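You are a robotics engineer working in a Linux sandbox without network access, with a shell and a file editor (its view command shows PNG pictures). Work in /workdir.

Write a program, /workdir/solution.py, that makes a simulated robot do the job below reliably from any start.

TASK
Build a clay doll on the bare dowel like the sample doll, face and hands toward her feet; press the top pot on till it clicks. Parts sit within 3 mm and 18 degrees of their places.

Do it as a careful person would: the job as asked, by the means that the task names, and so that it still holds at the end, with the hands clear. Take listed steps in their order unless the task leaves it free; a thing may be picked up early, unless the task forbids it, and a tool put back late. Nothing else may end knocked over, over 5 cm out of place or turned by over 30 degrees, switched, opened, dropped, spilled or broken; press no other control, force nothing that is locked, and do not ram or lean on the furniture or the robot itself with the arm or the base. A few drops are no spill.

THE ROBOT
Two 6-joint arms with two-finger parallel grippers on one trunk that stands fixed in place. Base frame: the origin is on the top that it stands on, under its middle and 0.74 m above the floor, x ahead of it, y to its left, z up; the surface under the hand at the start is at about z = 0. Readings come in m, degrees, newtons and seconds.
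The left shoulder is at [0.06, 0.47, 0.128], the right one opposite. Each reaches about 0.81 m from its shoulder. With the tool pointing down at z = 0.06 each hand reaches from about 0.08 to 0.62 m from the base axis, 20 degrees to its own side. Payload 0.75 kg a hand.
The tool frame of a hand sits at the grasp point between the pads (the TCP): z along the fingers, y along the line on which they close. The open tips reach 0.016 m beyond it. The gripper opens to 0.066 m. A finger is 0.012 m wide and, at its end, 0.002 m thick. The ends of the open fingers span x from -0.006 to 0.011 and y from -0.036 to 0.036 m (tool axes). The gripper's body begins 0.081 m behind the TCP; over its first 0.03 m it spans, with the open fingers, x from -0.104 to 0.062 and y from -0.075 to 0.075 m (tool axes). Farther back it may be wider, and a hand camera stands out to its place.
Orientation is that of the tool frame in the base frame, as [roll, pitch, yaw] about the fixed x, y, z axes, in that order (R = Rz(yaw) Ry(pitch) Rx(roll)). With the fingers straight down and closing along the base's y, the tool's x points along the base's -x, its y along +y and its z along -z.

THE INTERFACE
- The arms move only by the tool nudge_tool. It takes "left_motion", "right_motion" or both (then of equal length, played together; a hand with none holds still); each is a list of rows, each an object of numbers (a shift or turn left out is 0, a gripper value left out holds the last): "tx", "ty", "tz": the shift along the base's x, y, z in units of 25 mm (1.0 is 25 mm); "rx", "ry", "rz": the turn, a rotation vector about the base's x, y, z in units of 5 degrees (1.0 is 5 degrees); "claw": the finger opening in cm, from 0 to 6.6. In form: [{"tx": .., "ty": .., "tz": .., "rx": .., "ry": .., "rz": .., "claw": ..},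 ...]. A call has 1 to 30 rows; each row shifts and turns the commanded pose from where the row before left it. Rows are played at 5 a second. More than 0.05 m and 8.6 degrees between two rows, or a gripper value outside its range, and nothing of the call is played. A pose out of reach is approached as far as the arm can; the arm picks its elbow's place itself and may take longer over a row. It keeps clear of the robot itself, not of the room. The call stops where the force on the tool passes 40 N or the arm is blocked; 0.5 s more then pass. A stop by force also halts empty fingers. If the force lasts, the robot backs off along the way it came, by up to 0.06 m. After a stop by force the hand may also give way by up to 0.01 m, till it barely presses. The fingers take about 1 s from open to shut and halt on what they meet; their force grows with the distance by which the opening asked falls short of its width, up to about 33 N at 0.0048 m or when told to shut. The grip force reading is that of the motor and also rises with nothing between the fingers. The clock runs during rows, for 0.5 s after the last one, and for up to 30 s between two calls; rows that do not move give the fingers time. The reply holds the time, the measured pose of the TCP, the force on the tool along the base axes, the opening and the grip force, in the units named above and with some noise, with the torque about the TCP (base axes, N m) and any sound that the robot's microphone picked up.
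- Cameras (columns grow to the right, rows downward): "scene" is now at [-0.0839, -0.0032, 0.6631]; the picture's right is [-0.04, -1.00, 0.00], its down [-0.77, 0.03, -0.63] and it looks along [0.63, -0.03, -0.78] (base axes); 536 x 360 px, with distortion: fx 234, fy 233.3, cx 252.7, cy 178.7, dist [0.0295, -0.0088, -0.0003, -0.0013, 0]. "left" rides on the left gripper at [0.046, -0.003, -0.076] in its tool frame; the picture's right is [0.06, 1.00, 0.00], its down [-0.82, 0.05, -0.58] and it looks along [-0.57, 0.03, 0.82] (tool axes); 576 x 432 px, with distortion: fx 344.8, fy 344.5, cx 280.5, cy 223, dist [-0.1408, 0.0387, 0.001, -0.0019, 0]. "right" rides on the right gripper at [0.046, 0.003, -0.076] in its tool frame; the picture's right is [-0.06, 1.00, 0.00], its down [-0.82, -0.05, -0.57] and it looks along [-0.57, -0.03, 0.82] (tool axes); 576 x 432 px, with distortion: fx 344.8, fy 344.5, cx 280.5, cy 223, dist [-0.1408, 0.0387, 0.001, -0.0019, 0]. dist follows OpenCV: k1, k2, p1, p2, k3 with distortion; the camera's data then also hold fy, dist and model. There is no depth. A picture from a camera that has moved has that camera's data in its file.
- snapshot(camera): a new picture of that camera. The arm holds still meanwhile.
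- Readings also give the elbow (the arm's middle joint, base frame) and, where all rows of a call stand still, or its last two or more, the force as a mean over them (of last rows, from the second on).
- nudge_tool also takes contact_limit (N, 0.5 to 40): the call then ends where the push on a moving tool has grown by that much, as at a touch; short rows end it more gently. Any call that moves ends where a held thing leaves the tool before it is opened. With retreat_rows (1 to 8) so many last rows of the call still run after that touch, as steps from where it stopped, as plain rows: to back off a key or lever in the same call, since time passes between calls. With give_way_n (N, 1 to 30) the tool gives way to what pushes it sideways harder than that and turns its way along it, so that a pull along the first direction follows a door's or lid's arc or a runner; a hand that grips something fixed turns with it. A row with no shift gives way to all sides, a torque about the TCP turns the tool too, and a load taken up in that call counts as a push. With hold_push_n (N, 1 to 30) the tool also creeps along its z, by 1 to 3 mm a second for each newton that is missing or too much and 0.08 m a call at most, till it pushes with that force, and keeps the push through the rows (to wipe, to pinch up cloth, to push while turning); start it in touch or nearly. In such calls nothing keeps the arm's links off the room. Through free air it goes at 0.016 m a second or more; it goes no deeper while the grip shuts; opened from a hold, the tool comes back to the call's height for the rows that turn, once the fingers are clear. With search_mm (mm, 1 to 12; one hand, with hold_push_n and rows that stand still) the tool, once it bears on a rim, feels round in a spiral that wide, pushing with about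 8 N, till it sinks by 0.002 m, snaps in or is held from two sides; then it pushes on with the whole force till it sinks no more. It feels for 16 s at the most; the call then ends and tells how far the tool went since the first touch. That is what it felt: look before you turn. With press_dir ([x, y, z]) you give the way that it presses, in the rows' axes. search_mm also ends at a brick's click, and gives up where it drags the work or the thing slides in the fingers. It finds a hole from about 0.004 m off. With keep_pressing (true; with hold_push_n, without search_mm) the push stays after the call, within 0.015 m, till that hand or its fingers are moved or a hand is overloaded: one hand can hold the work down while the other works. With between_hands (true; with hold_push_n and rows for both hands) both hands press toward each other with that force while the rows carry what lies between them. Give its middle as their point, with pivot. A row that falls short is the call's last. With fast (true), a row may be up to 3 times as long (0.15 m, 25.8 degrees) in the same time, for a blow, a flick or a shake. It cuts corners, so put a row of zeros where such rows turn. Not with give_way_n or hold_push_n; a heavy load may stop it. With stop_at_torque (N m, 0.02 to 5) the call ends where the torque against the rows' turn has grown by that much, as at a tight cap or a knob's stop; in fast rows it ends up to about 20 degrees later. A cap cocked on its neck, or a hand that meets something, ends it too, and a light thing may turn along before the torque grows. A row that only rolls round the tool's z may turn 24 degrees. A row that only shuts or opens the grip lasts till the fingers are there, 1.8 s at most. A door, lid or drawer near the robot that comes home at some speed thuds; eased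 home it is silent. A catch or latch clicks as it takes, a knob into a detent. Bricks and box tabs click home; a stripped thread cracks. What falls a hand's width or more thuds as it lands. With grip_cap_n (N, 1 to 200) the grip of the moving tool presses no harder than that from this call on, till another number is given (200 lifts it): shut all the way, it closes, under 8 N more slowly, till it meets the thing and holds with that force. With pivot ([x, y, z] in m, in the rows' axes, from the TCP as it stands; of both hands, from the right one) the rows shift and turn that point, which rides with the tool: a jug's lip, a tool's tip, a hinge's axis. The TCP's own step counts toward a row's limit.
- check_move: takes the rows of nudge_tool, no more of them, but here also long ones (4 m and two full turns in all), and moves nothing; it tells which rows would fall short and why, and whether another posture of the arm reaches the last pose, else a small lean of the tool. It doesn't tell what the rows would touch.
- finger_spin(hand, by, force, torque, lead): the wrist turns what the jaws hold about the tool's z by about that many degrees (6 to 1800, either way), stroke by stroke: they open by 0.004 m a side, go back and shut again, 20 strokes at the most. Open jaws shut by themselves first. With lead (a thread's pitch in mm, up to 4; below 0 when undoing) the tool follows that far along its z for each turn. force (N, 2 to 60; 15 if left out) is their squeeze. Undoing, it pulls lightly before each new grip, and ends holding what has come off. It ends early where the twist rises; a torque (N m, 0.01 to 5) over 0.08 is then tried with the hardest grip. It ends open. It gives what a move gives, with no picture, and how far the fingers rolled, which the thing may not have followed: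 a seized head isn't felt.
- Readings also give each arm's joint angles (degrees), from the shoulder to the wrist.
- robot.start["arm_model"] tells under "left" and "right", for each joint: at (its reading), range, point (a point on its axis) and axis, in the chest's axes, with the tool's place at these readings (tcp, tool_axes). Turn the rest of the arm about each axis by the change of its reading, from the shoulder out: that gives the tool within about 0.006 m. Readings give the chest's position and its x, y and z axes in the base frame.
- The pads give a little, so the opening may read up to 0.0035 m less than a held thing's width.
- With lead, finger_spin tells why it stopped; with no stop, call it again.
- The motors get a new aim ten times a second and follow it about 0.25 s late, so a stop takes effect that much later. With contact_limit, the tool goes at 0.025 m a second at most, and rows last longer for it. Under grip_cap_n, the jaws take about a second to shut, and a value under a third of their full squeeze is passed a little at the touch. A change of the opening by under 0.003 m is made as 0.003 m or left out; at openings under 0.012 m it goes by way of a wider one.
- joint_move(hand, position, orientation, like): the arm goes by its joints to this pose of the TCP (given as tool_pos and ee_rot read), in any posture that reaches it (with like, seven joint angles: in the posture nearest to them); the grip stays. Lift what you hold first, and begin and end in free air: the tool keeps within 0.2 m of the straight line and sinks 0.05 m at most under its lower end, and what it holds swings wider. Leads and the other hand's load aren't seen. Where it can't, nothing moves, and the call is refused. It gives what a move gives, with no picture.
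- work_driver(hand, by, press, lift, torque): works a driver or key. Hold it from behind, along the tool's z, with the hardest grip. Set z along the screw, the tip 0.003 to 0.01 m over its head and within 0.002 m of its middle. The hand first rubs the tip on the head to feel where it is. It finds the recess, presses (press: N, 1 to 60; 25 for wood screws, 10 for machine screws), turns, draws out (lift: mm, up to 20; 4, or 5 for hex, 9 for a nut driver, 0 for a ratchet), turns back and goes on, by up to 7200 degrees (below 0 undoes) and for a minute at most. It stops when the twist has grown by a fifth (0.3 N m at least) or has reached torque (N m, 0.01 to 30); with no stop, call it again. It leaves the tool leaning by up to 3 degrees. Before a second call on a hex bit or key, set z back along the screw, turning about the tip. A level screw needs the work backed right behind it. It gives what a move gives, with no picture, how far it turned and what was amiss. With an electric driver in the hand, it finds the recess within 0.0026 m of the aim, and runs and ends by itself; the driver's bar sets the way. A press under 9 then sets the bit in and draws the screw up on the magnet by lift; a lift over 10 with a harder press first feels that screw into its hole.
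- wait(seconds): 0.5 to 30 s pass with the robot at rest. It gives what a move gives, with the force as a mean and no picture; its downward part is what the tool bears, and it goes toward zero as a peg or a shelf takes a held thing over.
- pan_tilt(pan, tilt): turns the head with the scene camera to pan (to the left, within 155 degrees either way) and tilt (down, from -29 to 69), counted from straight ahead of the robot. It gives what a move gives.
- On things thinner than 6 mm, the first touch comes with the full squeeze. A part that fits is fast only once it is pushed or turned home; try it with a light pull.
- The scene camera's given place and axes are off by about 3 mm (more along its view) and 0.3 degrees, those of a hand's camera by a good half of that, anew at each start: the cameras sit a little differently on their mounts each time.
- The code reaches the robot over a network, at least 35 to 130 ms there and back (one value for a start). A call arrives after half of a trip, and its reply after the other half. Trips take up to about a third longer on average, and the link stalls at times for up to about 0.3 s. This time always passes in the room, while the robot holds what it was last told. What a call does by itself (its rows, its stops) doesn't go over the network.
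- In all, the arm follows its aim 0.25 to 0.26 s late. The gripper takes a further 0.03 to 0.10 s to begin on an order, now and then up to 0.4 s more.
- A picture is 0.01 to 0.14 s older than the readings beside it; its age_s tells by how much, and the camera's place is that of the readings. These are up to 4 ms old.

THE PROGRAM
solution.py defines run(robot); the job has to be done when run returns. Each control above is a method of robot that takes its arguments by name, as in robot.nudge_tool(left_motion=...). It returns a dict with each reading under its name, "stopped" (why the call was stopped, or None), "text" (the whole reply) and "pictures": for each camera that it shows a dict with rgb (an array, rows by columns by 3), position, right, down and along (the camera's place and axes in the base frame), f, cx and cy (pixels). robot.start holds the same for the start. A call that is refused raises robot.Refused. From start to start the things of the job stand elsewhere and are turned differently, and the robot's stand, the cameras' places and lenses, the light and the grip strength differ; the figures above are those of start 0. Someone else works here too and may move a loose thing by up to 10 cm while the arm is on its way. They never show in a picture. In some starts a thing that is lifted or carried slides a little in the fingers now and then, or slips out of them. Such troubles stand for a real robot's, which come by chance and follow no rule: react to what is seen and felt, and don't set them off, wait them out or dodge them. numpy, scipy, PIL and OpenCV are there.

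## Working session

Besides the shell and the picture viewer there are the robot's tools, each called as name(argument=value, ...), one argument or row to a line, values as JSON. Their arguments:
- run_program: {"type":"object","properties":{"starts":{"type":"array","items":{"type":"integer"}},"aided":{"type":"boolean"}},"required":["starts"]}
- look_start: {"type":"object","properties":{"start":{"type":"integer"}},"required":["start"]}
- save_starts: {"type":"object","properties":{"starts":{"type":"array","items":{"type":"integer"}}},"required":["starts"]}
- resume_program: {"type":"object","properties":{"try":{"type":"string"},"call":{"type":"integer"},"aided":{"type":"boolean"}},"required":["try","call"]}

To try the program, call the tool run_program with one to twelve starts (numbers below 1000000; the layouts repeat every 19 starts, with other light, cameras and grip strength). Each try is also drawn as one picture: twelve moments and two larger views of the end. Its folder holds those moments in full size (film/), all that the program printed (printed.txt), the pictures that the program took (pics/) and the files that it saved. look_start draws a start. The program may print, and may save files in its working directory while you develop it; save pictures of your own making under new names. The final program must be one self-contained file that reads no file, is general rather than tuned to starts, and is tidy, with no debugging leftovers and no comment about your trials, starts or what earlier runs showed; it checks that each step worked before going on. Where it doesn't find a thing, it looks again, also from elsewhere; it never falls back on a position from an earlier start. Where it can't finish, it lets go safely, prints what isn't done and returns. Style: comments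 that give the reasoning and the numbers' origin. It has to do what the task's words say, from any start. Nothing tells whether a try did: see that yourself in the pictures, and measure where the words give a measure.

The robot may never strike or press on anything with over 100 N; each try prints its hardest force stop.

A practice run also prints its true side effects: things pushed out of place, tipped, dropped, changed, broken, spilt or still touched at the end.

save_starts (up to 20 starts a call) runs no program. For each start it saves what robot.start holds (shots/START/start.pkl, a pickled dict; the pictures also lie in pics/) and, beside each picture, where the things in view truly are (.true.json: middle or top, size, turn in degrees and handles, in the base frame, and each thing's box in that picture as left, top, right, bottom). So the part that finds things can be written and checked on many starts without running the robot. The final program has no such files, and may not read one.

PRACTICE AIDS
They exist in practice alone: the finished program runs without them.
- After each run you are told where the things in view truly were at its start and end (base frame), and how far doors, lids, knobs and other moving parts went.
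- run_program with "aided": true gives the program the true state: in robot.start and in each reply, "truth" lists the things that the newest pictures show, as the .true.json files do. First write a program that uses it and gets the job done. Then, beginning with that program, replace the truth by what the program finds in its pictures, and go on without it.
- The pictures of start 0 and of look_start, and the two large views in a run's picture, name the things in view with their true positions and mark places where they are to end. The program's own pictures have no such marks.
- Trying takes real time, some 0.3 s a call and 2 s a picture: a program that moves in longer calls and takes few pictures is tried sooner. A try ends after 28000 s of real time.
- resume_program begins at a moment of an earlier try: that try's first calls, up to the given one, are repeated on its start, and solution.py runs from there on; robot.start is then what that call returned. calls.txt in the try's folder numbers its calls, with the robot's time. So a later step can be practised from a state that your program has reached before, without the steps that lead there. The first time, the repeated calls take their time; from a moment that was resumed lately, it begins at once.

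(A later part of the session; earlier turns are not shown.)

```bash
cd /workdir && cat src/a_geometry.py src/b_shapes.py
```

```text
import re
from contextlib import suppress
from copy import copy

import cv2
import numpy as np
from scipy.sparse.csgraph import dijkstra
from scipy.spatial.transform import Rotation

MM = 0.001
DEG = np.pi / 180


# ---------------------------------------------------------------------------------- geometry
# A pose is a 4 x 4 matrix.  Lengths are in metres and angles in radians unless marked.

def turn(axis, angle):
    """Pose(s) that turn about the x (0), y (1) or z (2) axis."""
    c, s = np.cos(angle), np.sin(angle)
    i, j = (axis + 1) % 3, (axis + 2) % 3
    T = np.zeros(np.shape(angle) + (4, 4))
    T[..., axis, axis] = T[..., 3, 3] = 1
    T[..., i, i], T[..., i, j], T[..., j, i], T[..., j, j] = c, -s, s, c
    return T


def spins(count):
    """So many poses, turned evenly about z."""
    return turn(2, np.arange(count) * 2 * np.pi / count)


def shift(x, y, z):
    T = np.eye(4)
    T[:3, 3] = x, y, z
    return T


def pose_of(position, axes):
    T = shift(*position)
    T[:3, :3] = axes
    return T


def apply(T, points):
    return points @ np.swapaxes(T[..., :3, :3], -1, -2) + T[..., None, :3, 3]


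def moved(T, step):
    """T shifted by step[:3] and turned about its own origin by the rotation vector step[3:]."""
    return pose_of(T[:3, 3] + step[:3], cv2.Rodrigues(np.array(step[3:], float))[0] @ T[:3, :3])


def step_to(A, B):
    """The step for which moved(A, step) is B."""
    return np.r_[B[:3, 3] - A[:3, 3], Rotation.from_matrix(B[:3, :3] @ A[:3, :3].T).as_rotvec()]


def raised(T, height):
    return shift(0, 0, height) @ T


def bearing(vector):
    return np.arctan2(vector[1], vector[0])


def tilt_of(T):
    return np.arccos(np.clip(T[2, 2], -1, 1))


def upright(T, height):
    """T stood up straight at the given height."""
    return shift(*T[:2, 3], height) @ turn(2, bearing(T[:, 0]))


def wrapped(angle):
    return (angle + np.pi) % (2 * np.pi) - np.pi


def pointing(heading, pitch):
    """Tool axes for fingers that point along `heading`, `pitch` below level, camera underneath."""
    return turn(2, heading) @ turn(1, np.pi / 2 + pitch)


inv = np.linalg.inv
norm = np.linalg.norm


# -------------------------------------------------------------------------------- kinematics
# Link lengths and joint ranges are those of robot.start["arm_model"], with the ranges drawn in
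# by a few degrees.  Both arms are described with the same sense of turning.

SHOULDERS = {"right": shift(0.06, -0.47, 0.128), "left": shift(0.06, 0.47, 0.128)}
UPPER_ARM, FOREARM, HAND = (0.0595, 0, 0.3), 0.3, 0.1997
JOINTS_LOW = np.array([-165, -95, 25, -165, 14, -165]) * DEG    # joint 5 stays off its singular zero
JOINTS_HIGH = np.array([165, 64, 170, 165, 118, 165]) * DEG


def links(side, q):
    """Poses of the elbow, the wrist and the tool for joint angles q (..., 6)."""
    q = np.moveaxis(q, -1, 0)
    elbow = SHOULDERS[side] @ turn(2, q[0]) @ turn(1, q[1]) @ shift(*UPPER_ARM)
    wrist = elbow @ turn(1, q[2]) @ shift(0, 0, FOREARM)
    tool = wrist @ turn(2, q[3]) @ turn(1, q[4]) @ turn(2, q[5]) @ shift(0, 0, HAND)
    return elbow, wrist, tool


def joints_for(side, T):
    """Joint angles (elbow up, joint 5 positive) for tool poses (..., 4, 4); NaN out of reach."""
    x, y, z = np.moveaxis(T[..., :3, 3] - HAND * T[..., :3, 2] - SHOULDERS[side][:3, 3], -1, 0)
    out, upper, kink = np.hypot(x, y), norm(UPPER_ARM), np.arctan2(UPPER_ARM[0], UPPER_ARM[2])
    cosine = (out ** 2 + z ** 2 - upper ** 2 - FOREARM ** 2) / (2 * upper * FOREARM)
    bend = np.arccos(np.where(np.abs(cosine) < 1.01, cosine.clip(-1, 1), np.nan))
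    q1, q3 = np.arctan2(y, x), bend + kink
    q2 = np.arctan2(out, z) - np.arctan2(FOREARM * np.sin(bend), upper + FOREARM * np.cos(bend)) - kink
    M = turn(1, -q2 - q3) @ turn(2, -q1) @ T
    return np.stack([q1, q2, q3, np.arctan2(M[..., 1, 2], M[..., 0, 2]),
                     np.arccos(np.clip(M[..., 2, 2], -1, 1)), np.arctan2(M[..., 2, 1], -M[..., 2, 0])], -1)


# ------------------------------------------------------------------------------------ shapes
# Every thing is a list of convex, evenly coloured pieces.  Its origin is the middle of its
# underside, z is the dowel's direction and x the way the doll faces.  The numbers are in mm:
# overall sizes as listed for the things, profiles fitted to close-ups of them.

class Piece:
    """A convex solid or, with `normals`, a patch of surface that shows from its outer side only."""

    def __init__(self, colour, points, normals=None):
        self.colour, self.points, self.normals = colour, np.array(points, float) * MM, normals
        self.centre = (self.points.min(0) + self.points.max(0)) / 2


def rings(profile, count=48):
    a = np.arange(count) * 2 * np.pi / count
    return np.vstack([np.c_[r * np.cos(a), r * np.sin(a), np.full(count, z)] for r, z in profile])


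def lathe(colour, *profile):
    """A turned body through the given (radius, height) pairs."""
    return Piece(colour, rings(profile))


def disc(colour, radius, z, facing=1):
    """A flat face, seen only from above (facing 1) or from below (-1)."""
    return Piece(colour, rings([(radius, z)]), np.array([0, 0, facing]))


def ball(colour, centre, radii):
    a = np.linspace(0, np.pi, 13)
    return Piece(colour, centre + rings(zip(np.sin(a), np.cos(a)), 24) * radii)


def rod(colour, start, end, radius):
    axis = np.subtract(end, start)
    axes = Rotation.align_vectors([axis], [[0, 0, 1]])[0]
    return Piece(colour, start + axes.apply(rings([(radius, 0), (radius, norm(axis))], 16)))


def mirrored(*pieces):
    return list(pieces) + [Piece(p.colour, p.points * [1, -1, 1] / MM) for p in pieces]


def ends(colour, bottom_radius, top_radius, height):
    """The flat top and underside of a part, each with the mouth of the bore."""
    return [disc(colour, top_radius, height), disc("black", 3.5, height + 0.05),
            disc(colour, bottom_radius, 0, -1), disc("black", 3.5, -0.05, -1)]


def bulge(radius, middle, half_height, bottom, top):
    """Profile of a spheroid between two heights."""
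    return [(radius * np.sqrt(1 - ((z - middle) / half_height) ** 2), z) for z in np.linspace(bottom, top, 9)]


def face(profile):
    """The painted face, 68 degrees to either side, drawn at the depth of the slice that it lies on."""
    points = np.array([(r * np.cos(a), r * np.sin(a), z) for r, z in profile for a in np.linspace(-68, 68, 29) * DEG])
    patch = Piece("tan", points, points - [0, 0, SKULL[1]])
    patch.centre = lathe("tan", *profile).centre
    return patch


SKULL = 19.7, 18.4, 20.4
SHOULDER, SLEEVE, ELBOW, WRIST = (0, 15.6, 28.5), (2.9, 19.1, 19.1), (9.2, 19.2, 12.1), (22.5, 2.8, 21.4)
SHAPES = {
    "skirt": [lathe("red", (28.6, 7.6), (28, 12), (26.6, 22), (23, 34)),
              lathe("gold", (28.6, 1.8), (28.6, 7.6)), lathe("red", (27, 0), (28.5, 1.8)), *ends("red", 27, 23, 34)],
    "frill": [lathe("yellow", (24.6, 6), (23.9, 11), (21.6, 18), (16.7, 24), (13.3, 28)),
              lathe("green", (24.6, 2.3), (24.6, 6)), lathe("yellow", (23.1, 0), (24.6, 2.3)),
              *ends("yellow", 23.1, 13.3, 28)],
    "bodice": [lathe("teal", (11.8, 0), (13.5, 10), (15, 22), (15, 31), (9.4, 36)),
               *mirrored(rod("teal", SHOULDER, SLEEVE, 4.7), rod("tan", SLEEVE, ELBOW, 3.6), ball("tan", ELBOW, 3.6),
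                         rod("tan", ELBOW, WRIST, 3.6), rod("tan", WRIST, (22.5, 2.8, 28.4), 3.6)),
               *ends("teal", 11.8, 9.4, 36)[1:]],
    "necklace": [lathe("gold", (11.4, 0), (12, 0.7), (12, 3.4)), lathe("white", (12, 3.4), (13.6, 4.5), (12, 5.6)),
                 lathe("gold", (12, 5.6), (12, 8.3), (11.4, 9)), *ends("gold", 11.4, 11.4, 9)],
    "head": [lathe("black", *bulge(*SKULL, 4.8, 25.3)), face(bulge(*SKULL, 4.8, 25.3)),
             lathe("black", *bulge(*SKULL, 25.3, 34.2)), lathe("tan", *bulge(*SKULL, 34.2, 36)),
             lathe("tan", *bulge(*SKULL, 0, 4.8)), ball("black", (-24.4, 0, 17.7), (7.7, 9.1, 9.2)),
             *ends("tan", 8.5, 10, 36)[1::2]],
    "pad": [lathe("purple", (14.2, 0), (14.9, 0.8), (14.9, 8.2), (14.2, 9)), *ends("purple", 14.2, 14.2, 9)],
    "large pot": [lathe("orange", *bulge(21.2, 13.4, 14.9, 0, 26.3)), lathe("orange", (11.5, 26.3), (13.8, 32)),
                  *ends("orange", 9.3, 13.8, 32)],
    "small pot": [lathe("green", *bulge(14.7, 10, 11.9, 0, 20.6)), lathe("green", (7.7, 20.6), (10.5, 25)),
                  disc("green", 10.5, 25), *ends("green", 8, 10.5, 25)[2:]],
}
ORDER = list(SHAPES)                                    # as on the sample, from the bottom up
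FACING = ("bodice", "head")                             # the others are round
HEIGHTS = dict(zip(ORDER, np.array([34, 28, 36, 9, 36, 9, 32, 25]) * MM))
BASE_HEIGHT, DOWEL_TOP = 16 * MM, 213 * MM              # above the underside of the stand
SEATS = dict(zip(ORDER, BASE_HEIGHT + np.cumsum([0] + list(HEIGHTS.values()))))
BOARD = np.array([190, 600, 9]) * MM

BASE = [lathe("white", (45, 0), (45, 16)), disc("white", 45, 16)]
FEET = mirrored(ball("tan", (36.4, 7.9, 18.4), (6.2, 5.8, 2.9)))


def doll(count, without=None):
    """The stand with the first `count` parts on it."""
    pieces = BASE + FEET
    for name in ORDER[:count]:
        for piece in SHAPES[name] if name != without else []:
            pieces.append(copy(piece))
            pieces[-1].points, pieces[-1].centre = (p + [0, 0, SEATS[name]] for p in (piece.points, piece.centre))
    return [piece for piece in pieces if piece.colour != "black" or piece.normals is None]


def dowel(count):
    """What shows of the dowel above the first `count` parts."""
    return [Piece("wood", rings([(3, z) for z in np.linspace(SEATS[name] / MM, 210, 12)] + [(1.3, 213)], 24))
            for name in ORDER[count:count + 1]]


SHAPES["stand"], SHAPES["sample"] = doll(0) + dowel(0), doll(len(ORDER))
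SHAPES["board"] = [Piece("grey", [(x, y, 9) for x in np.linspace(-95, 95, 11) for y in np.linspace(-300, 300, 31)])]

# One finger in the tool frame, its pad at y = 0: the outline that the hand's own camera sees.
FINGER = np.array([(8.8, 0, 15.2), (-1.5, 0, 15.2), (8.8, 0.4, 15.2), (-1.5, 0.4, 15.2),
                   (21, 6.8, -55), (-26.6, 6.8, -55), (22.6, 31, -55), (-15.4, 31, -55)])


def fingers(opening):
    return mirrored(Piece("black", FINGER + [0, opening / 2 / MM, 0]))


class Thing:
    """A shape at a pose.  `give` says how far (x, y, z, and about x, y, z) a fit may move it from `home`."""

    def __init__(self, name, pose, give=None, pieces=None):
        self.name, self.pieces = name, pieces or SHAPES[name]
        self.pose = self.home = pose
        self.give = give

    @property
    def centre(self):
        return self.pose[:3, 3] + self.pose[:3, 2] * HEIGHTS.get(self.name, 0) / 2


def leeway(sideways, up, tilt, yaw):
    """Standard deviations of a pose, from mm and degrees."""
    return np.array([sideways * MM, sideways * MM, up * MM, tilt * DEG, tilt * DEG, yaw * DEG])


STANDING, LOOSE = leeway(20, 0.2, 0.2, 30), leeway(10, 10, 15, 30)
```

```bash
cd /workdir && cat src/d_arm.py
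```

```text
# -------------------------------------------------------------------------------------- arms
OPEN = 66 * MM
# An arm's errors: six joint offsets (sized after the stated 2 to 6 degrees), a small shift and turn
# of the hand, and a shift of the whole arm.
ARM_GIVE = np.r_[np.array([1, 1, 1, 4, 4, 4]) * DEG, leeway(3, 3, 0.25, 0.01), np.full(3, 12 * MM)]
# Measured by moving each joint to and fro: how far it trails its command for friction, and how far
# it yields to a torque (per N m).
TRAIL = np.array([0.22, 0.5, 0.45, 0.08, 0.05, 0.2]) * DEG
YIELD = np.array([0, 0.15, 0.14, 0.5, 0.3, 0]) * DEG


class Trouble(Exception):
    """A step did not work."""


def sag(side, q, push=0):
    """What to add to joint commands for the arm's weight (masses usual for such an arm) and a push down."""
    elbow, wrist, tool = links(side, q + np.vstack([np.zeros(6), 1e-4 * np.eye(6)]))
    energy = 9.81 * (0.77 * elbow[:, 2, 3] + 0.63 * wrist[:, 2, 3] + 0.6 * (tool @ [-0.025, 0, -0.09, 1])[:, 2])
    energy -= push * tool[:, 2, 3]
    return YIELD * (energy[1:] - energy[0]) / 1e-4


def spaced(start, end, count):
    return np.linspace(np.array(start, float), np.array(end, float), count)


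def hand_balls(opening):
    """The hand as balls (x, y, z, radius) in the tool frame, from its stated extent and pictures of it."""
    blade = np.vstack([spaced(tip, root, 9) for tip, root in zip(FINGER[:4], FINGER[4:])])
    blade = np.vstack([np.c_[blade, np.zeros(len(blade))], spaced((-8, 20, -66, 17), (15, 20, -66, 17), 2)])
    blade[:, 1] += opening / 2 / MM
    return MM * np.vstack([
        blade, blade * [1, -1, 1, 1],
        spaced((-8, -62, -96, 15), (-8, 62, -96, 15), 7), spaced((10, -62, -96, 15), (10, 62, -96, 15), 7),  # rail
        spaced((54, -12, -72, 2), (54, 12, -72, 2), 4), spaced((60, -12, -83, 2), (60, 12, -83, 2), 4),      # camera
        spaced((40, 0, -90, 17), (25, 0, -110, 17), 2),
        spaced((-102, -20, -97, 2), (-102, 20, -97, 2), 7), spaced((-90, -10, -113, 14), (-90, 10, -113, 14), 3),
        spaced((-75, 0, -122, 22), (-35, 0, -120, 22), 3),                                      # housing on top
        spaced((0, 0, -125, 34), (0, 0, -200, 34), 4)])                                         # motor and wrist


class Arm:
    """One arm: its readings, its calibration and moves that allow for its soft joints.

    Joint angles are always those of the readings; tool poses are always the true ones.
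    """

    def __init__(self, robot, side):
        self.robot, self.side = robot, side
        self.errors, self.calibrated = np.zeros(len(ARM_GIVE)), False
        self.tint, self.held = None, None           # `held` is a Thing posed in the tool frame
        self.clicked = False
        self.read(robot.start)
        self.mount = self.told_mount = inv(self.reading) @ View(robot.start["pictures"][side], 1).told
        self.take_rest()

    def read(self, reply):
        axes = Rotation.from_euler("xyz", reply[self.side + "_ee_rot"], degrees=True).as_matrix()
        self.reading = pose_of(reply[self.side + "_tool_pos"], axes)
        self.q = joints_for(self.side, self.reading)
        self.opening = reply[self.side + "_grip_width"]
        self.clicked |= bool(re.search("heard:.*(snap|click)", reply.get("text", "")))
        self.reply = reply

    def tool_at(self, q, errors=None):
        errors = self.errors if errors is None else errors
        return shift(*errors[12:]) @ links(self.side, q + errors[:6])[2] @ moved(np.eye(4), errors[6:12])

    def joints_at(self, T):
        nominal = shift(*-self.errors[12:]) @ T @ inv(moved(np.eye(4), self.errors[6:12]))
        return joints_for(self.side, nominal) - self.errors[:6]

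    @property
    def tool(self):
        return self.tool_at(self.q)

    def camera_sway(self, q):
        """How the camera's pose depends on each of the arm's errors."""
        here = self.tool_at(q) @ self.mount
        return np.transpose([step_to(here, self.tool_at(q, self.errors + e) @ self.mount) / 1e-5
                             for e in 1e-5 * np.eye(len(self.errors))])

    def balls(self, q, opening=None, held=None):
        """Centres (..., n, 3) and radii of balls that cover the hand, what it holds and the links."""
        hand = hand_balls(self.opening if opening is None else opening)
        if held:
            hand = np.vstack([hand, np.c_[apply(held.pose, RIMS[held.name]), np.zeros(len(RIMS[held.name]))]])
        elbow, wrist, _ = links(self.side, q + self.errors[:6])
        limbs = np.concatenate([apply(wrist, spaced((0, 0, 0), (0, 0, -FOREARM), 6)),
                                apply(elbow, spaced((-UPPER_ARM[0], 0, 0), np.negative(UPPER_ARM), 6)[:3])], -2)
        centres = np.concatenate([apply(self.tool_at(q), hand[:, :3]), limbs + self.errors[12:]], -2)
        return centres, np.r_[hand[:, 3], np.full(9, 0.04)]

    def play(self, goals, claw=None, push=None):
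        """Move through joint goals, one a row, each led by the friction and sag expected there.

        `push` is a new force straight down, in newtons, which the rows build up evenly.
        """
        rows, pushes = [], np.linspace(self.push, self.push if push is None else push, len(goals) + 1)[1:]
        for q, self.push in zip(goals, pushes):
            self.way = np.where(np.abs(q - self.goal) > 0.02 * DEG, np.sign(q - self.goal), self.way)
            self.goal = q
            pose = links(self.side, q + self.bias + self.way * TRAIL + sag(self.side, q, self.push))[2]
            step = step_to(self.command, pose) / np.repeat([0.025, 5 * DEG], 3)
            rows.append(dict(zip(("tx", "ty", "tz", "rx", "ry", "rz"), map(float, step))))
            self.command = pose
        rows.append({"tx": 0.0} if claw is None else {"claw": float(np.clip(claw * 100, 0, 6.6))})
        for first in range(0, len(rows), 30):
            try:
                self.read(self.robot.nudge_tool(**{self.side + "_motion": rows[first:first + 30]}))
                stopped = self.reply["stopped"]
            except self.robot.Refused as refusal:
                stopped = refusal
            if stopped:
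                self.take_rest()
                raise Trouble(f"the {self.side} arm was stopped: {stopped}")

    def take_rest(self):
        """Assume that the robot aims at the pose that it is in."""
        self.goal, self.bias, self.way, self.push = self.q, np.zeros(6), np.zeros(6), 0
        self.command = links(self.side, self.q + sag(self.side, self.q))[2]

    def follow(self, waypoints, pace=0.03):
        """Run through joint waypoints at `pace` metres a row, easing in and out."""
        path = np.vstack([spaced(a, b, 40)[1:] for a, b in zip([self.goal, *waypoints], waypoints)])
        path = np.vstack([self.goal, path])
        tools = self.tool_at(path)
        turns = Rotation.from_matrix(tools[1:, :3, :3] @ np.swapaxes(tools[:-1, :3, :3], 1, 2)).magnitude()
        effort = np.max([norm(np.diff(tools[:, :3, 3], axis=0), axis=1) / pace, turns / (pace * 200 * DEG),
                         np.abs(np.diff(path, axis=0)).max(1) / (pace * 300 * DEG)], 0)
        run = np.r_[0, np.cumsum(effort + 1e-9)]
        strides = np.r_[0.5, np.ones(int(run[-1])), 0.5, 0.2]
        stops = np.cumsum(strides) / strides.sum() * run[-1]
        self.play(np.transpose([np.interp(stops, run, joint) for joint in path.T]))

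    def line(self, start, end, stride):
        """Joint goals for a straight move of the tool, `stride` metres apart."""
        step = step_to(start, end)
        count = int(max(norm(step[:3]) / stride, norm(step[3:]) / (stride * 250 * DEG))) + 1
        return self.joints_at(np.array([moved(start, step * k / count) for k in range(1, count + 1)]))

    def slide(self, end, stride=0.008, push=None):
        goals = self.line(self.tool_at(self.goal), end, stride)
        if np.isnan(goals).any():
            raise Trouble("a straight move is out of reach")
        self.play(goals, push=push)

    def rise(self, height):
        """Lift the hand by the shoulder, which is never out of reach, and bend a nearly stretched elbow."""
        lift = max(0, height - self.tool[2, 3]) / norm(self.tool[:2, 3] - SHOULDERS[self.side][:2, 3])
        bend = max(0, 45 * DEG - self.q[2])
        self.follow([self.goal + [0, -lift - bend / 2, bend, 0, -bend / 2, 0]], 0.02)

    def take_stock(self):
        """In free air, a shortfall beyond what friction explains shows that the robot's aim is not ours.

        That is so after a move that the robot cut short.
        """
        off = step_to(links(self.side, self.goal)[2], self.reading)
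        note("stock", "", off / np.repeat([MM, DEG], 3))
        if norm(off[:3]) > 8 * MM or norm(off[3:]) > 2 * DEG:
            self.command = moved(self.command, off)
            self.play([self.goal] * 2)

    def learn(self):
        """Fold most of what the joints fell short by into the commands to come."""
        self.bias += 0.8 * (self.goal - self.q)

    def trim(self, point, place, across, within=0.6 * MM):
        """Bring a point of the tool frame to a place, as well as can be along the weighted directions `across`.

        Joints 4 and 5 alone do it: they have the least friction, so they follow a correction of a
        fraction of a millimetre.
        """
        nudges = np.array([np.zeros(6), [0, 0, 0, 1, 0, -np.cos(self.q[4])], [0, 0, 0, 0, 1, 0]])
        for _ in range(3):
            offs = (place - (self.tool_at(self.q + 1e-4 * nudges) @ np.r_[point, 1])[:, :3]) @ np.transpose(across)
            J = (offs[0] - offs[1:]).T / 1e-4
            step = np.linalg.solve(J.T @ J + 0.04 ** 2 * np.eye(2), J.T @ offs[0])
            if norm(J @ step) < 0.9 * within:
                break
            self.bias += min(0.8, 2.5 * MM / norm(J @ step)) * step @ nudges[1:]
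            self.play([self.goal])
        # That has changed the height; the goal follows, while the command stays as it is.
        aim = self.tool_at(self.goal)
        there = self.joints_at(raised(aim, self.tool[2, 3] - aim[2, 3]))
        if not np.isnan(there).any():
            self.bias, self.goal = self.bias + self.goal - there, there
        return norm((place - (self.tool @ np.r_[point, 1])[:3]) @ np.transpose(across))  # note

    def creep(self, end, stride=0.003):
        """Move slowly to a pose, and learn on the way what it takes to get there to a millimetre."""
        self.learn()
        self.slide(end, stride)

    def bear_down(self, end, most, stride=0.003):
        """Creep straight down, turning what the last move fell short by into a push of `most` N at most.

        Aiming the soft arm ever deeper would also push sideways, and tip the loose stand.
        """
        aim = self.tool_at(self.goal)
        lag = self.tool[2, 3] - aim[2, 3]
        give = self.tool[2, 3] - self.tool_at(self.q + sag(self.side, self.q, 1) - sag(self.side, self.q))[2, 3]
        self.bias += 0.8 * np.nan_to_num(self.joints_at(raised(aim, lag)) - self.q)
        if end[2, 3] > aim[2, 3] - MM:      # a tiny step may reverse a joint, and its friction with it
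            end = aim
        self.slide(end, stride, np.clip(self.push + min(0.8 * lag / give, 5), -5, most))

    def relax(self):
        """Stop pushing, and stay where the tool has got to."""
        self.goal, self.way = self.q, np.zeros(6)
        self.play([self.goal] * (1 + int(abs(self.push) / 5)), push=0)

    def grip(self, opening):
        self.play([], claw=opening)

    def feels(self, name):
        """Whether the shut fingers are as far apart as they can be with that part between them."""
        return self.opening > 0.55 * GRIPS[name][2] * MM

    def view(self, picture):
        view = View(picture, 1 if self.tint is None else self.tint)
        view.arm, view.q = self, joints_for(self.side, view.told @ inv(self.told_mount))
        view.give = leeway(0.3, 0.3, 0.08, 0.08)     # what the error model leaves unexplained
        view.hand = Thing("fingers", np.eye(4), pieces=fingers(self.opening))
        return view

    def find_mount(self, views):
        """Place the camera on the hand by where the fingers show in its pictures."""
        found = []
        for view in views:
            hand, others = view.hand, view.things
            hand.pose = hand.home = view.pose @ inv(self.mount)
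            hand.give, view.things = leeway(4, 4, 0.01, 0.01), [hand]
            adjust([view], [hand], (20, 10, 5, 2))
            found.append((inv(hand.pose) @ view.pose)[:3, 3])
            view.things, view.slack = others, np.zeros(6)
        self.mount = pose_of(np.median(found, 0), self.mount[:3, :3])

    def snapshot(self):
        return self.view(self.robot.snapshot(camera=self.side)["pictures"][self.side])


def rims(name):
    """A few points round a part that stand for it when it is carried."""
    points = np.vstack([piece.points for piece in SHAPES[name]])
    ways = rings([(0.3, -1), (1, -1), (1, 0), (1, 1)], 8)
    return points[np.unique((points @ ways.T).argmax(0))]


RIMS = {name: rims(name) for name in ORDER}
```

```bash
cd /workdir && cat src/e_bench.py
```

```text
# ------------------------------------------------------------------------------------- bench
RADII = dict(zip(ORDER, np.array([28.5, 24.3, 17, 12.5, 19.5, 15, 21.5, 15]) * MM))
# The robot's own fixed parts as upright cylinders (x, y, radius, bottom, top), measured in the scene
# picture: the camera pole with its foot, and each arm's plate, turret and shoulder.
FIXTURES = [(-0.02, 0, 0.052, 0, 0.09), (-0.035, 0, 0.04, 0, 0.75)] + [
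    (0.06, y, radius, 0, top) for y in (-0.47, 0.47) for radius, top in ((0.11, 0.015), (0.068, 0.085), (0.048, 0.17))]
WALL = 0.64                                 # a wall stands just beyond the left arm's plate
TABLE_END = 0.17                            # the table runs on at least this far from the board's middle
RESTS = {"right": shift(0.30, -0.50, 0.30) @ pointing(0, 70 * DEG),
         "left": shift(0.30, 0.50, 0.30) @ pointing(0, 70 * DEG)}
SIGHT = np.array([-np.sin(19 * DEG), 0, np.cos(19 * DEG)])     # from a hand's camera, past the fingertips


def cylinders(thing):
    """Upright cylinders that cover a thing; of the stand, without the parts on it."""
    x, y, z = thing.pose[:3, 3]
    if thing.name == "stand":
        feet = thing.pose @ [36 * MM, 0, 21 * MM, 1]
        return [(x, y, 45 * MM, 0, z + BASE_HEIGHT), (*feet[:2], 13 * MM, 0, feet[2]), (x, y, 3 * MM, 0, z + DOWEL_TOP)]
    if thing.name == "sample":              # a card leans on its base
        return [(x, y, 58 * MM, 0, z + 32 * MM), (x, y, 33 * MM, 0, z + 228 * MM)]
    points = apply(thing.pose, RIMS[thing.name])
    low, high = points.min(0), points.max(0)
    middle = (low + high)[:2] / 2
    return [(*middle, norm(points[:, :2] - middle, axis=1).max(), low[2], high[2])]


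class Bench:
    """What is known about the work place, and the ways of looking at it and moving about in it."""

    def __init__(self, robot):
        self.robot = robot
        self.right, self.left = self.arms = [Arm(robot, "right"), Arm(robot, "left")]
        self.tint = self.board = self.stand = self.sample = self.overview = None
        self.parts = {}                     # loose parts by name
        self.stacked = 0                    # how many parts sit in their places
        self.threaded = False               # whether the next one is on the dowel
        self.stand_known = False            # whether the stand has been measured since it last moved
        self.gazes = [{"pan": pan, "tilt": tilt} for pan, tilt in ((0, 58), (0, 66), (20, 55), (-20, 55))]
        self.random = np.random.default_rng(0)

    @property
    def things(self):
        return [t for t in (self.board, self.stand, self.sample, *self.parts.values()) if t]

    @property
    def stack(self):
        return [Thing(name, raised(self.stand.pose, SEATS[name])) for name in ORDER[:self.stacked]]

    def dress_stand(self, without=None):
        """Give the stand's shape the parts that are on it, but for one that is dealt with on its own."""
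        self.stand.pieces = doll(self.stacked, without) + dowel(self.stacked + (without in ORDER[self.stacked:]))
        self.parts = {name: part for name, part in self.parts.items() if name not in ORDER[:self.stacked]}

    def ground(self, points):
        """Height of the board or the table under the points."""
        local = (points[..., :2] - self.board.pose[:2, 3]) @ self.board.pose[:2, :2]
        return np.where((np.abs(local) < BOARD[:2] / 2).all(-1), BOARD[2], 0)

    def level(self, places, radius):
        """Whether there is no edge of the board within `radius` of the places."""
        return np.ptp(self.ground(places[..., None, :2] + rings([(radius, 0)], 12)[:, :2]), axis=-1) == 0

    # ------------------------------------------------------------------------------- moving

    def obstacles(self, ignore=None):
        things = [t for t in self.things[1:] + self.stack if not ignore or t.name != ignore.name]
        return FIXTURES + [c for thing in things for c in cylinders(thing)]

    def clearance(self, arm, q, opening=None, held=None, ignore=None, close=False):
        """Least distance of the arm from anything, for each set of joint angles; -1 out of range.

        In `close` work the other arm rests and the fingers are placed by sight, so that a millimetre
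        above what a part rests on is as good as a centimetre elsewhere.
        """
        valid = ((q > JOINTS_LOW) & (q < JOINTS_HIGH)).all(-1)
        result = np.full(valid.shape, -1.0)
        centres, radii = arm.balls(q[valid], opening, held)
        x, y, z = np.moveaxis(np.float32(centres), -1, 0)
        worth = np.where((radii == 0) & close, 15, 1)
        if self.stand is None:              # nothing seen yet: all but the upper arm stays above the dolls
            gap = np.where(np.arange(len(radii)) < len(radii) - 3, z - 0.24, 1)
        else:
            local = np.abs((centres[..., :2] - self.board.pose[:2, 3]) @ self.board.pose[:2, :2]) - BOARD[:2] / 2
            gap = np.minimum(z * worth, np.maximum(local.max(-1), (z - BOARD[2]) * worth))
        gap = np.minimum(gap, WALL - y)
        for cx, cy, radius, bottom, top in self.obstacles(ignore):
            on_stand = self.stand and norm(self.stand.pose[:2, 3] - [cx, cy]) < 10 * MM
            beside, above = np.hypot(x - cx, y - cy) - radius, np.maximum((z - top) * (worth if on_stand else 1), bottom - z)
            gap = np.minimum(gap, np.hypot(beside.clip(0), above.clip(0)) + np.maximum(beside, above).clip(None, 0))
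        other = self.left if arm is self.right else self.right
        others, other_radii = other.balls(other.joints_at(RESTS[other.side]) if close else other.q)
        bulky, mine = other_radii > 0.02, radii > 0.012
        apart = norm(centres[:, mine, None] - others[bulky], axis=-1) - other_radii[bulky] - 0.06
        gap[:, mine] = np.minimum(gap[:, mine], apart.min(-1))
        result[valid] = (gap - radii).min(-1)
        return result

    def route(self, arm, goal):
        """Joint waypoints that keep clear of everything: the shortest way through a few trial postures."""
        def clear(q):
            return self.clearance(arm, q, held=arm.held)

        ends = np.array([arm.goal.clip(JOINTS_LOW + 0.001, JOINTS_HIGH - 0.001), goal])
        tools = arm.tool_at(ends)
        nodes = np.vstack([[*arm.joints_at(raised(tools, height)), *ends - [0, 3 * height, 0, 0, 0, 0]]
                           for height in (0.03, 0.07, 0.14, 0.22)])
        wide = 0.02 if arm.calibrated else 0.04
        for spread, margin in ((0.5, wide), (1, wide), (1, wide / 2), (1.5, wide / 2), (1, wide / 4)):
            steps = self.random.normal([0, 0, 0.14, 0, 0, 0], spread * np.array([0.05, 0.05, 0.08, 0.3, 0.3, 0.3]), (40, 6))
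            between = ends[0] + self.random.random((40, 1)) * (ends[1] - ends[0])
            nodes = np.vstack([nodes, arm.joints_at(np.array([moved(T, step) for T in tools for step in steps])),
                               between + self.random.normal(0, 0.3 * spread, (40, 6))])
            margins = np.minimum(margin, clear(ends) - 2 * MM)
            every = np.vstack([ends, nodes[clear(nodes) > margin]])
            cost = norm((every[:, None] - every) * [1, 1, 0.8, 0.3, 0.4, 0.15], axis=-1) + 0.02
            passed = set()
            for _ in range(400):
                lengths, before = dijkstra(cost, indices=1, return_predecessors=True)
                if not np.isfinite(lengths[0]):
                    break
                path = [0]
                while path[-1] != 1:
                    path.append(before[path[-1]])
                for a, b in set(zip(path, path[1:])) - passed:
                    q = spaced(every[a], every[b], int(cost[a, b] / 0.025) + 3)
                    way = np.linspace(0, cost[a, b], len(q))
                    # Close to either end the margin need not be wider than it is at that end.
                    need = np.minimum(margins[0] + 0.1 * way if a == 0 else margin,
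                                      margins[1] + 0.1 * way[::-1] if b == 1 else margin)
                    if (clear(q) < np.minimum(need, margin)).any():
                        cost[a, b] = cost[b, a] = np.inf
                        break
                    passed.add((a, b))
                else:
                    return list(every[path[1:]])
        raise Trouble(f"no free way for the {arm.side} arm")

    def travel(self, arm, pose):
        goal = arm.joints_at(pose)
        if np.isnan(goal).any():
            raise Trouble(f"a place is out of the {arm.side} arm's reach")
        if np.abs(goal - arm.goal).max() > 0.1 * DEG:
            arm.bias = np.zeros(6)
            arm.follow(self.route(arm, goal), 0.02 if arm.held else 0.032)
            arm.take_stock()

    def rest(self, arm):
        self.travel(arm, RESTS[arm.side])

    def lookouts(self, arm, target, distances, pitches, margin):
        """Free tool poses, and their joint angles, from which the camera has a clear sight of the target."""
        headings = bearing(target - SHOULDERS[arm.side][:3, 3]) + np.arange(-180, 180, 15) * DEG
        axes = pointing(*(a.ravel() for a in np.meshgrid(headings, np.array(pitches) * DEG)))
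        poses = np.vstack([shift(*target) @ axes @ shift(*-(arm.mount[:3, 3] + d * SIGHT)) for d in distances])
        q = arm.joints_at(poses)
        good = self.clearance(arm, q, OPEN) > margin
        rays = target + np.linspace(0.1, 1, 20)[:, None] * ((poses @ arm.mount)[:, None, :3, 3] - target)
        for x, y, radius, _, top in FIXTURES + [c for thing in [self.sample, *self.stack] for c in cylinders(thing)]:
            if np.hypot(target[0] - x, target[1] - y) > radius:
                good &= ~((np.hypot(rays[..., 0] - x, rays[..., 1] - y) < radius + 0.015) & (rays[..., 2] < top)).any(1)
        return poses[good], q[good]

    # ------------------------------------------------------------------------------ looking

    def look(self, arm=None):
        """A new picture from an arm's camera, or else the scene camera's."""
        view = arm.snapshot() if arm else View(self.robot.snapshot(camera="scene")["pictures"]["scene"],
                                               1 if self.tint is None else self.tint)
        view.things = self.things
        if not arm:
            view.things = view.things + [self.body(a) for a in self.arms]
            if self.overview:
                view.slack = self.overview.slack
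        return view

    @staticmethod
    def body(arm):
        """The arm as a thing that hides others from the scene camera."""
        centres, radii = arm.balls(arm.q)
        around = rings([(0, -1), (1, -0.5), (1, 0.5), (0, 1)], 6)
        cloud = (centres[:, None] + (radii[:, None, None] + 0.015) * around) / MM
        return Thing("arm", np.eye(4), pieces=[Piece("black", np.vstack(cloud[span]))
                                               for span in (slice(0, -9), slice(-9, -3), slice(-4, None))])

    def spot(self, name, views, near=None, within=0.15):
        """The likeliest place of a thing's foot, by its colours in all of the views, and its score."""
        places = GRID if near is None else GRID[norm(GRID - near[:2], axis=1) < within]
        for x, y, radius, _, _ in FIXTURES:
            places = places[np.hypot(places[:, 0] - x, places[:, 1] - y) > radius]
        feet = np.c_[places, self.ground(places)]
        total, count = np.zeros(len(feet)), np.zeros(len(feet))
        for view in views:
            index, drawn = view.paint([t for t in view.things + self.things if t.name not in ("board", name)])
            hidden = cv2.dilate(np.uint8(index >= 0), np.ones((5, 5), np.uint8)) > 0

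            def blob(colour, height, radius):
                return spot_scores(view, colour, feet + [0, 0, height], radius, hidden)

            stack = {"sample": ORDER, "stand": ORDER[:self.stacked]}.get(name)
            if stack:
                score = np.mean([blob(SHAPES[n][0].colour, SEATS[n] + HEIGHTS[n] / 2, RADII[n])
                                 for n in stack if n not in ("necklace", "head", "pad")], 0)
            elif name == "stand":
                score = blob("white", BASE_HEIGHT, 42 * MM) + np.nan_to_num(np.mean(
                    [blob("wood", height, 4 * MM) for height in (0.04, 0.07, 0.1, 0.13, 0.16, 0.19)], 0))
            else:
                score = blob(SHAPES[name][0].colour, HEIGHTS[name] / 2, RADII[name])
                if name == "head":          # black alone might be a shadow
                    score = 2 * np.sqrt(score.clip(0) * blob("tan", HEIGHTS[name] / 2, RADII[name]).clip(0.02))
            total, count = total + np.nan_to_num(score), count + np.isfinite(score)
        score = total / np.maximum(count, 1)
        return feet[score.argmax()], score.max()

    def survey(self):
        """Raise the arms out of the way and find the board, the two stands and the parts."""
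        self.tint = self.board = self.stand = self.sample = None
        self.parts = {}
        for arm in self.arms:
            arm.rise(0.29)
        for arm in self.arms:
            self.rest(arm)
        self.robot.pan_tilt(**self.gazes[0])
        self.gazes.append(self.gazes.pop(0))            # a second survey looks from another angle
        view = self.look()
        self.board = Thing("board", find_board(view), leeway(10, 0.2, 0.05, 3))
        self.tint = median_colour(view, apply(self.board.pose, 0.9 * SHAPES["board"][0].points))
        view.balance(self.tint)
        foot, sample_score = self.spot("sample", [view])
        self.sample = Thing("sample", shift(*foot), STANDING)
        foot, stand_score = self.spot("stand", [view], self.board.pose[:3, 3], 0.3)
        if min(sample_score, stand_score) < 0.2:
            raise Trouble("the stand and the sample doll were not found")
        self.stand = Thing("stand", shift(*foot), STANDING)
        # The boldest colours first: each part found is masked out for the fainter ones.
        for name in ("frill", "skirt", "large pot", "pad", "bodice", "small pot", "head", "necklace"):
            foot, score = self.spot(name, [view])
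            if score > 0.25:
                self.parts[name] = Thing(name, shift(*foot), leeway(10, 3, 8, 90))
        view.things = self.things + view.things[-2:]
        self.overview = view

    def calibrate(self, arm, count=8):
        """Find an arm's errors from pictures of the bench taken in postures that differ widely."""
        nearest = self.stand if arm is self.right else self.sample
        found = [self.lookouts(arm, target, (0.22, 0.30), (45, 60, 75, 90, 105), 0.045)
                 for target in (self.stand.pose[:3, 3] + [0, 0, 0.04], nearest.pose[:3, 3] + [0, 0, 0.09])]
        poses, q = (np.concatenate(column) for column in zip(*found))
        chosen = [np.abs(q - q.mean(0)).sum(1).argmin()] if len(q) else []
        while len(chosen) < min(count, len(q)):
            chosen.append(norm((q[:, None] - q[chosen]) * [1, 2, 2, 0.7, 1, 0.5], axis=-1).min(1).argmax())
        views = []
        for k in sorted(chosen, key=lambda k: q[k, 5]):
            with suppress(Trouble):
                self.travel(arm, poses[k])
                views.append(self.look(arm))
        if len(views) < count / 2 or not self.fit_arm(arm, views):
            arm.errors = np.zeros(len(ARM_GIVE))
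            if not self.right.calibrated:   # then the survey itself is in doubt
                self.overview = None
            raise Trouble(f"the {arm.side} arm's pictures did not fit the bench")
        arm.calibrated = True

    def fit_arm(self, arm, views):
        top = apply(self.board.pose, SHAPES["board"][0].points * [0.8, 0.9, 1])
        greys = [median_colour(view, top, view.paint(view.things)[0] > 0) for view in views]
        arm.tint = np.median([grey for grey in greys if grey is not None], 0)
        for view in views:
            view.balance(arm.tint)
        arm.find_mount(views)
        marks = [t for t in self.things if t.name not in FACING]
        if self.right.calibrated:           # the second arm joins the first one's frame
            marks, views_too = [t for t in marks if t.name not in ORDER], []
            for thing in marks:
                thing.home, thing.give = thing.pose, leeway(0.5, 0.2, 0.05, 1)
        else:
            views_too = [self.overview]
            adjust(views_too, marks, (4, 3, 2))
        for reaches in ((20, 14), (14, 10, 7)):
            for view in views:
                view.slack = np.zeros(6)
                view.turn_onto(self.things)
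            adjust(views_too + views, marks, reaches, arm)
        shares = adjust(views_too + views, marks, (5, 3, 2, 2), arm)
        note("calibrated", arm.side, np.array([shares[t] for t in marks]) * 100, arm.errors[:6] / DEG)
        return min(shares[self.stand], shares[self.sample]) > 0.3
```

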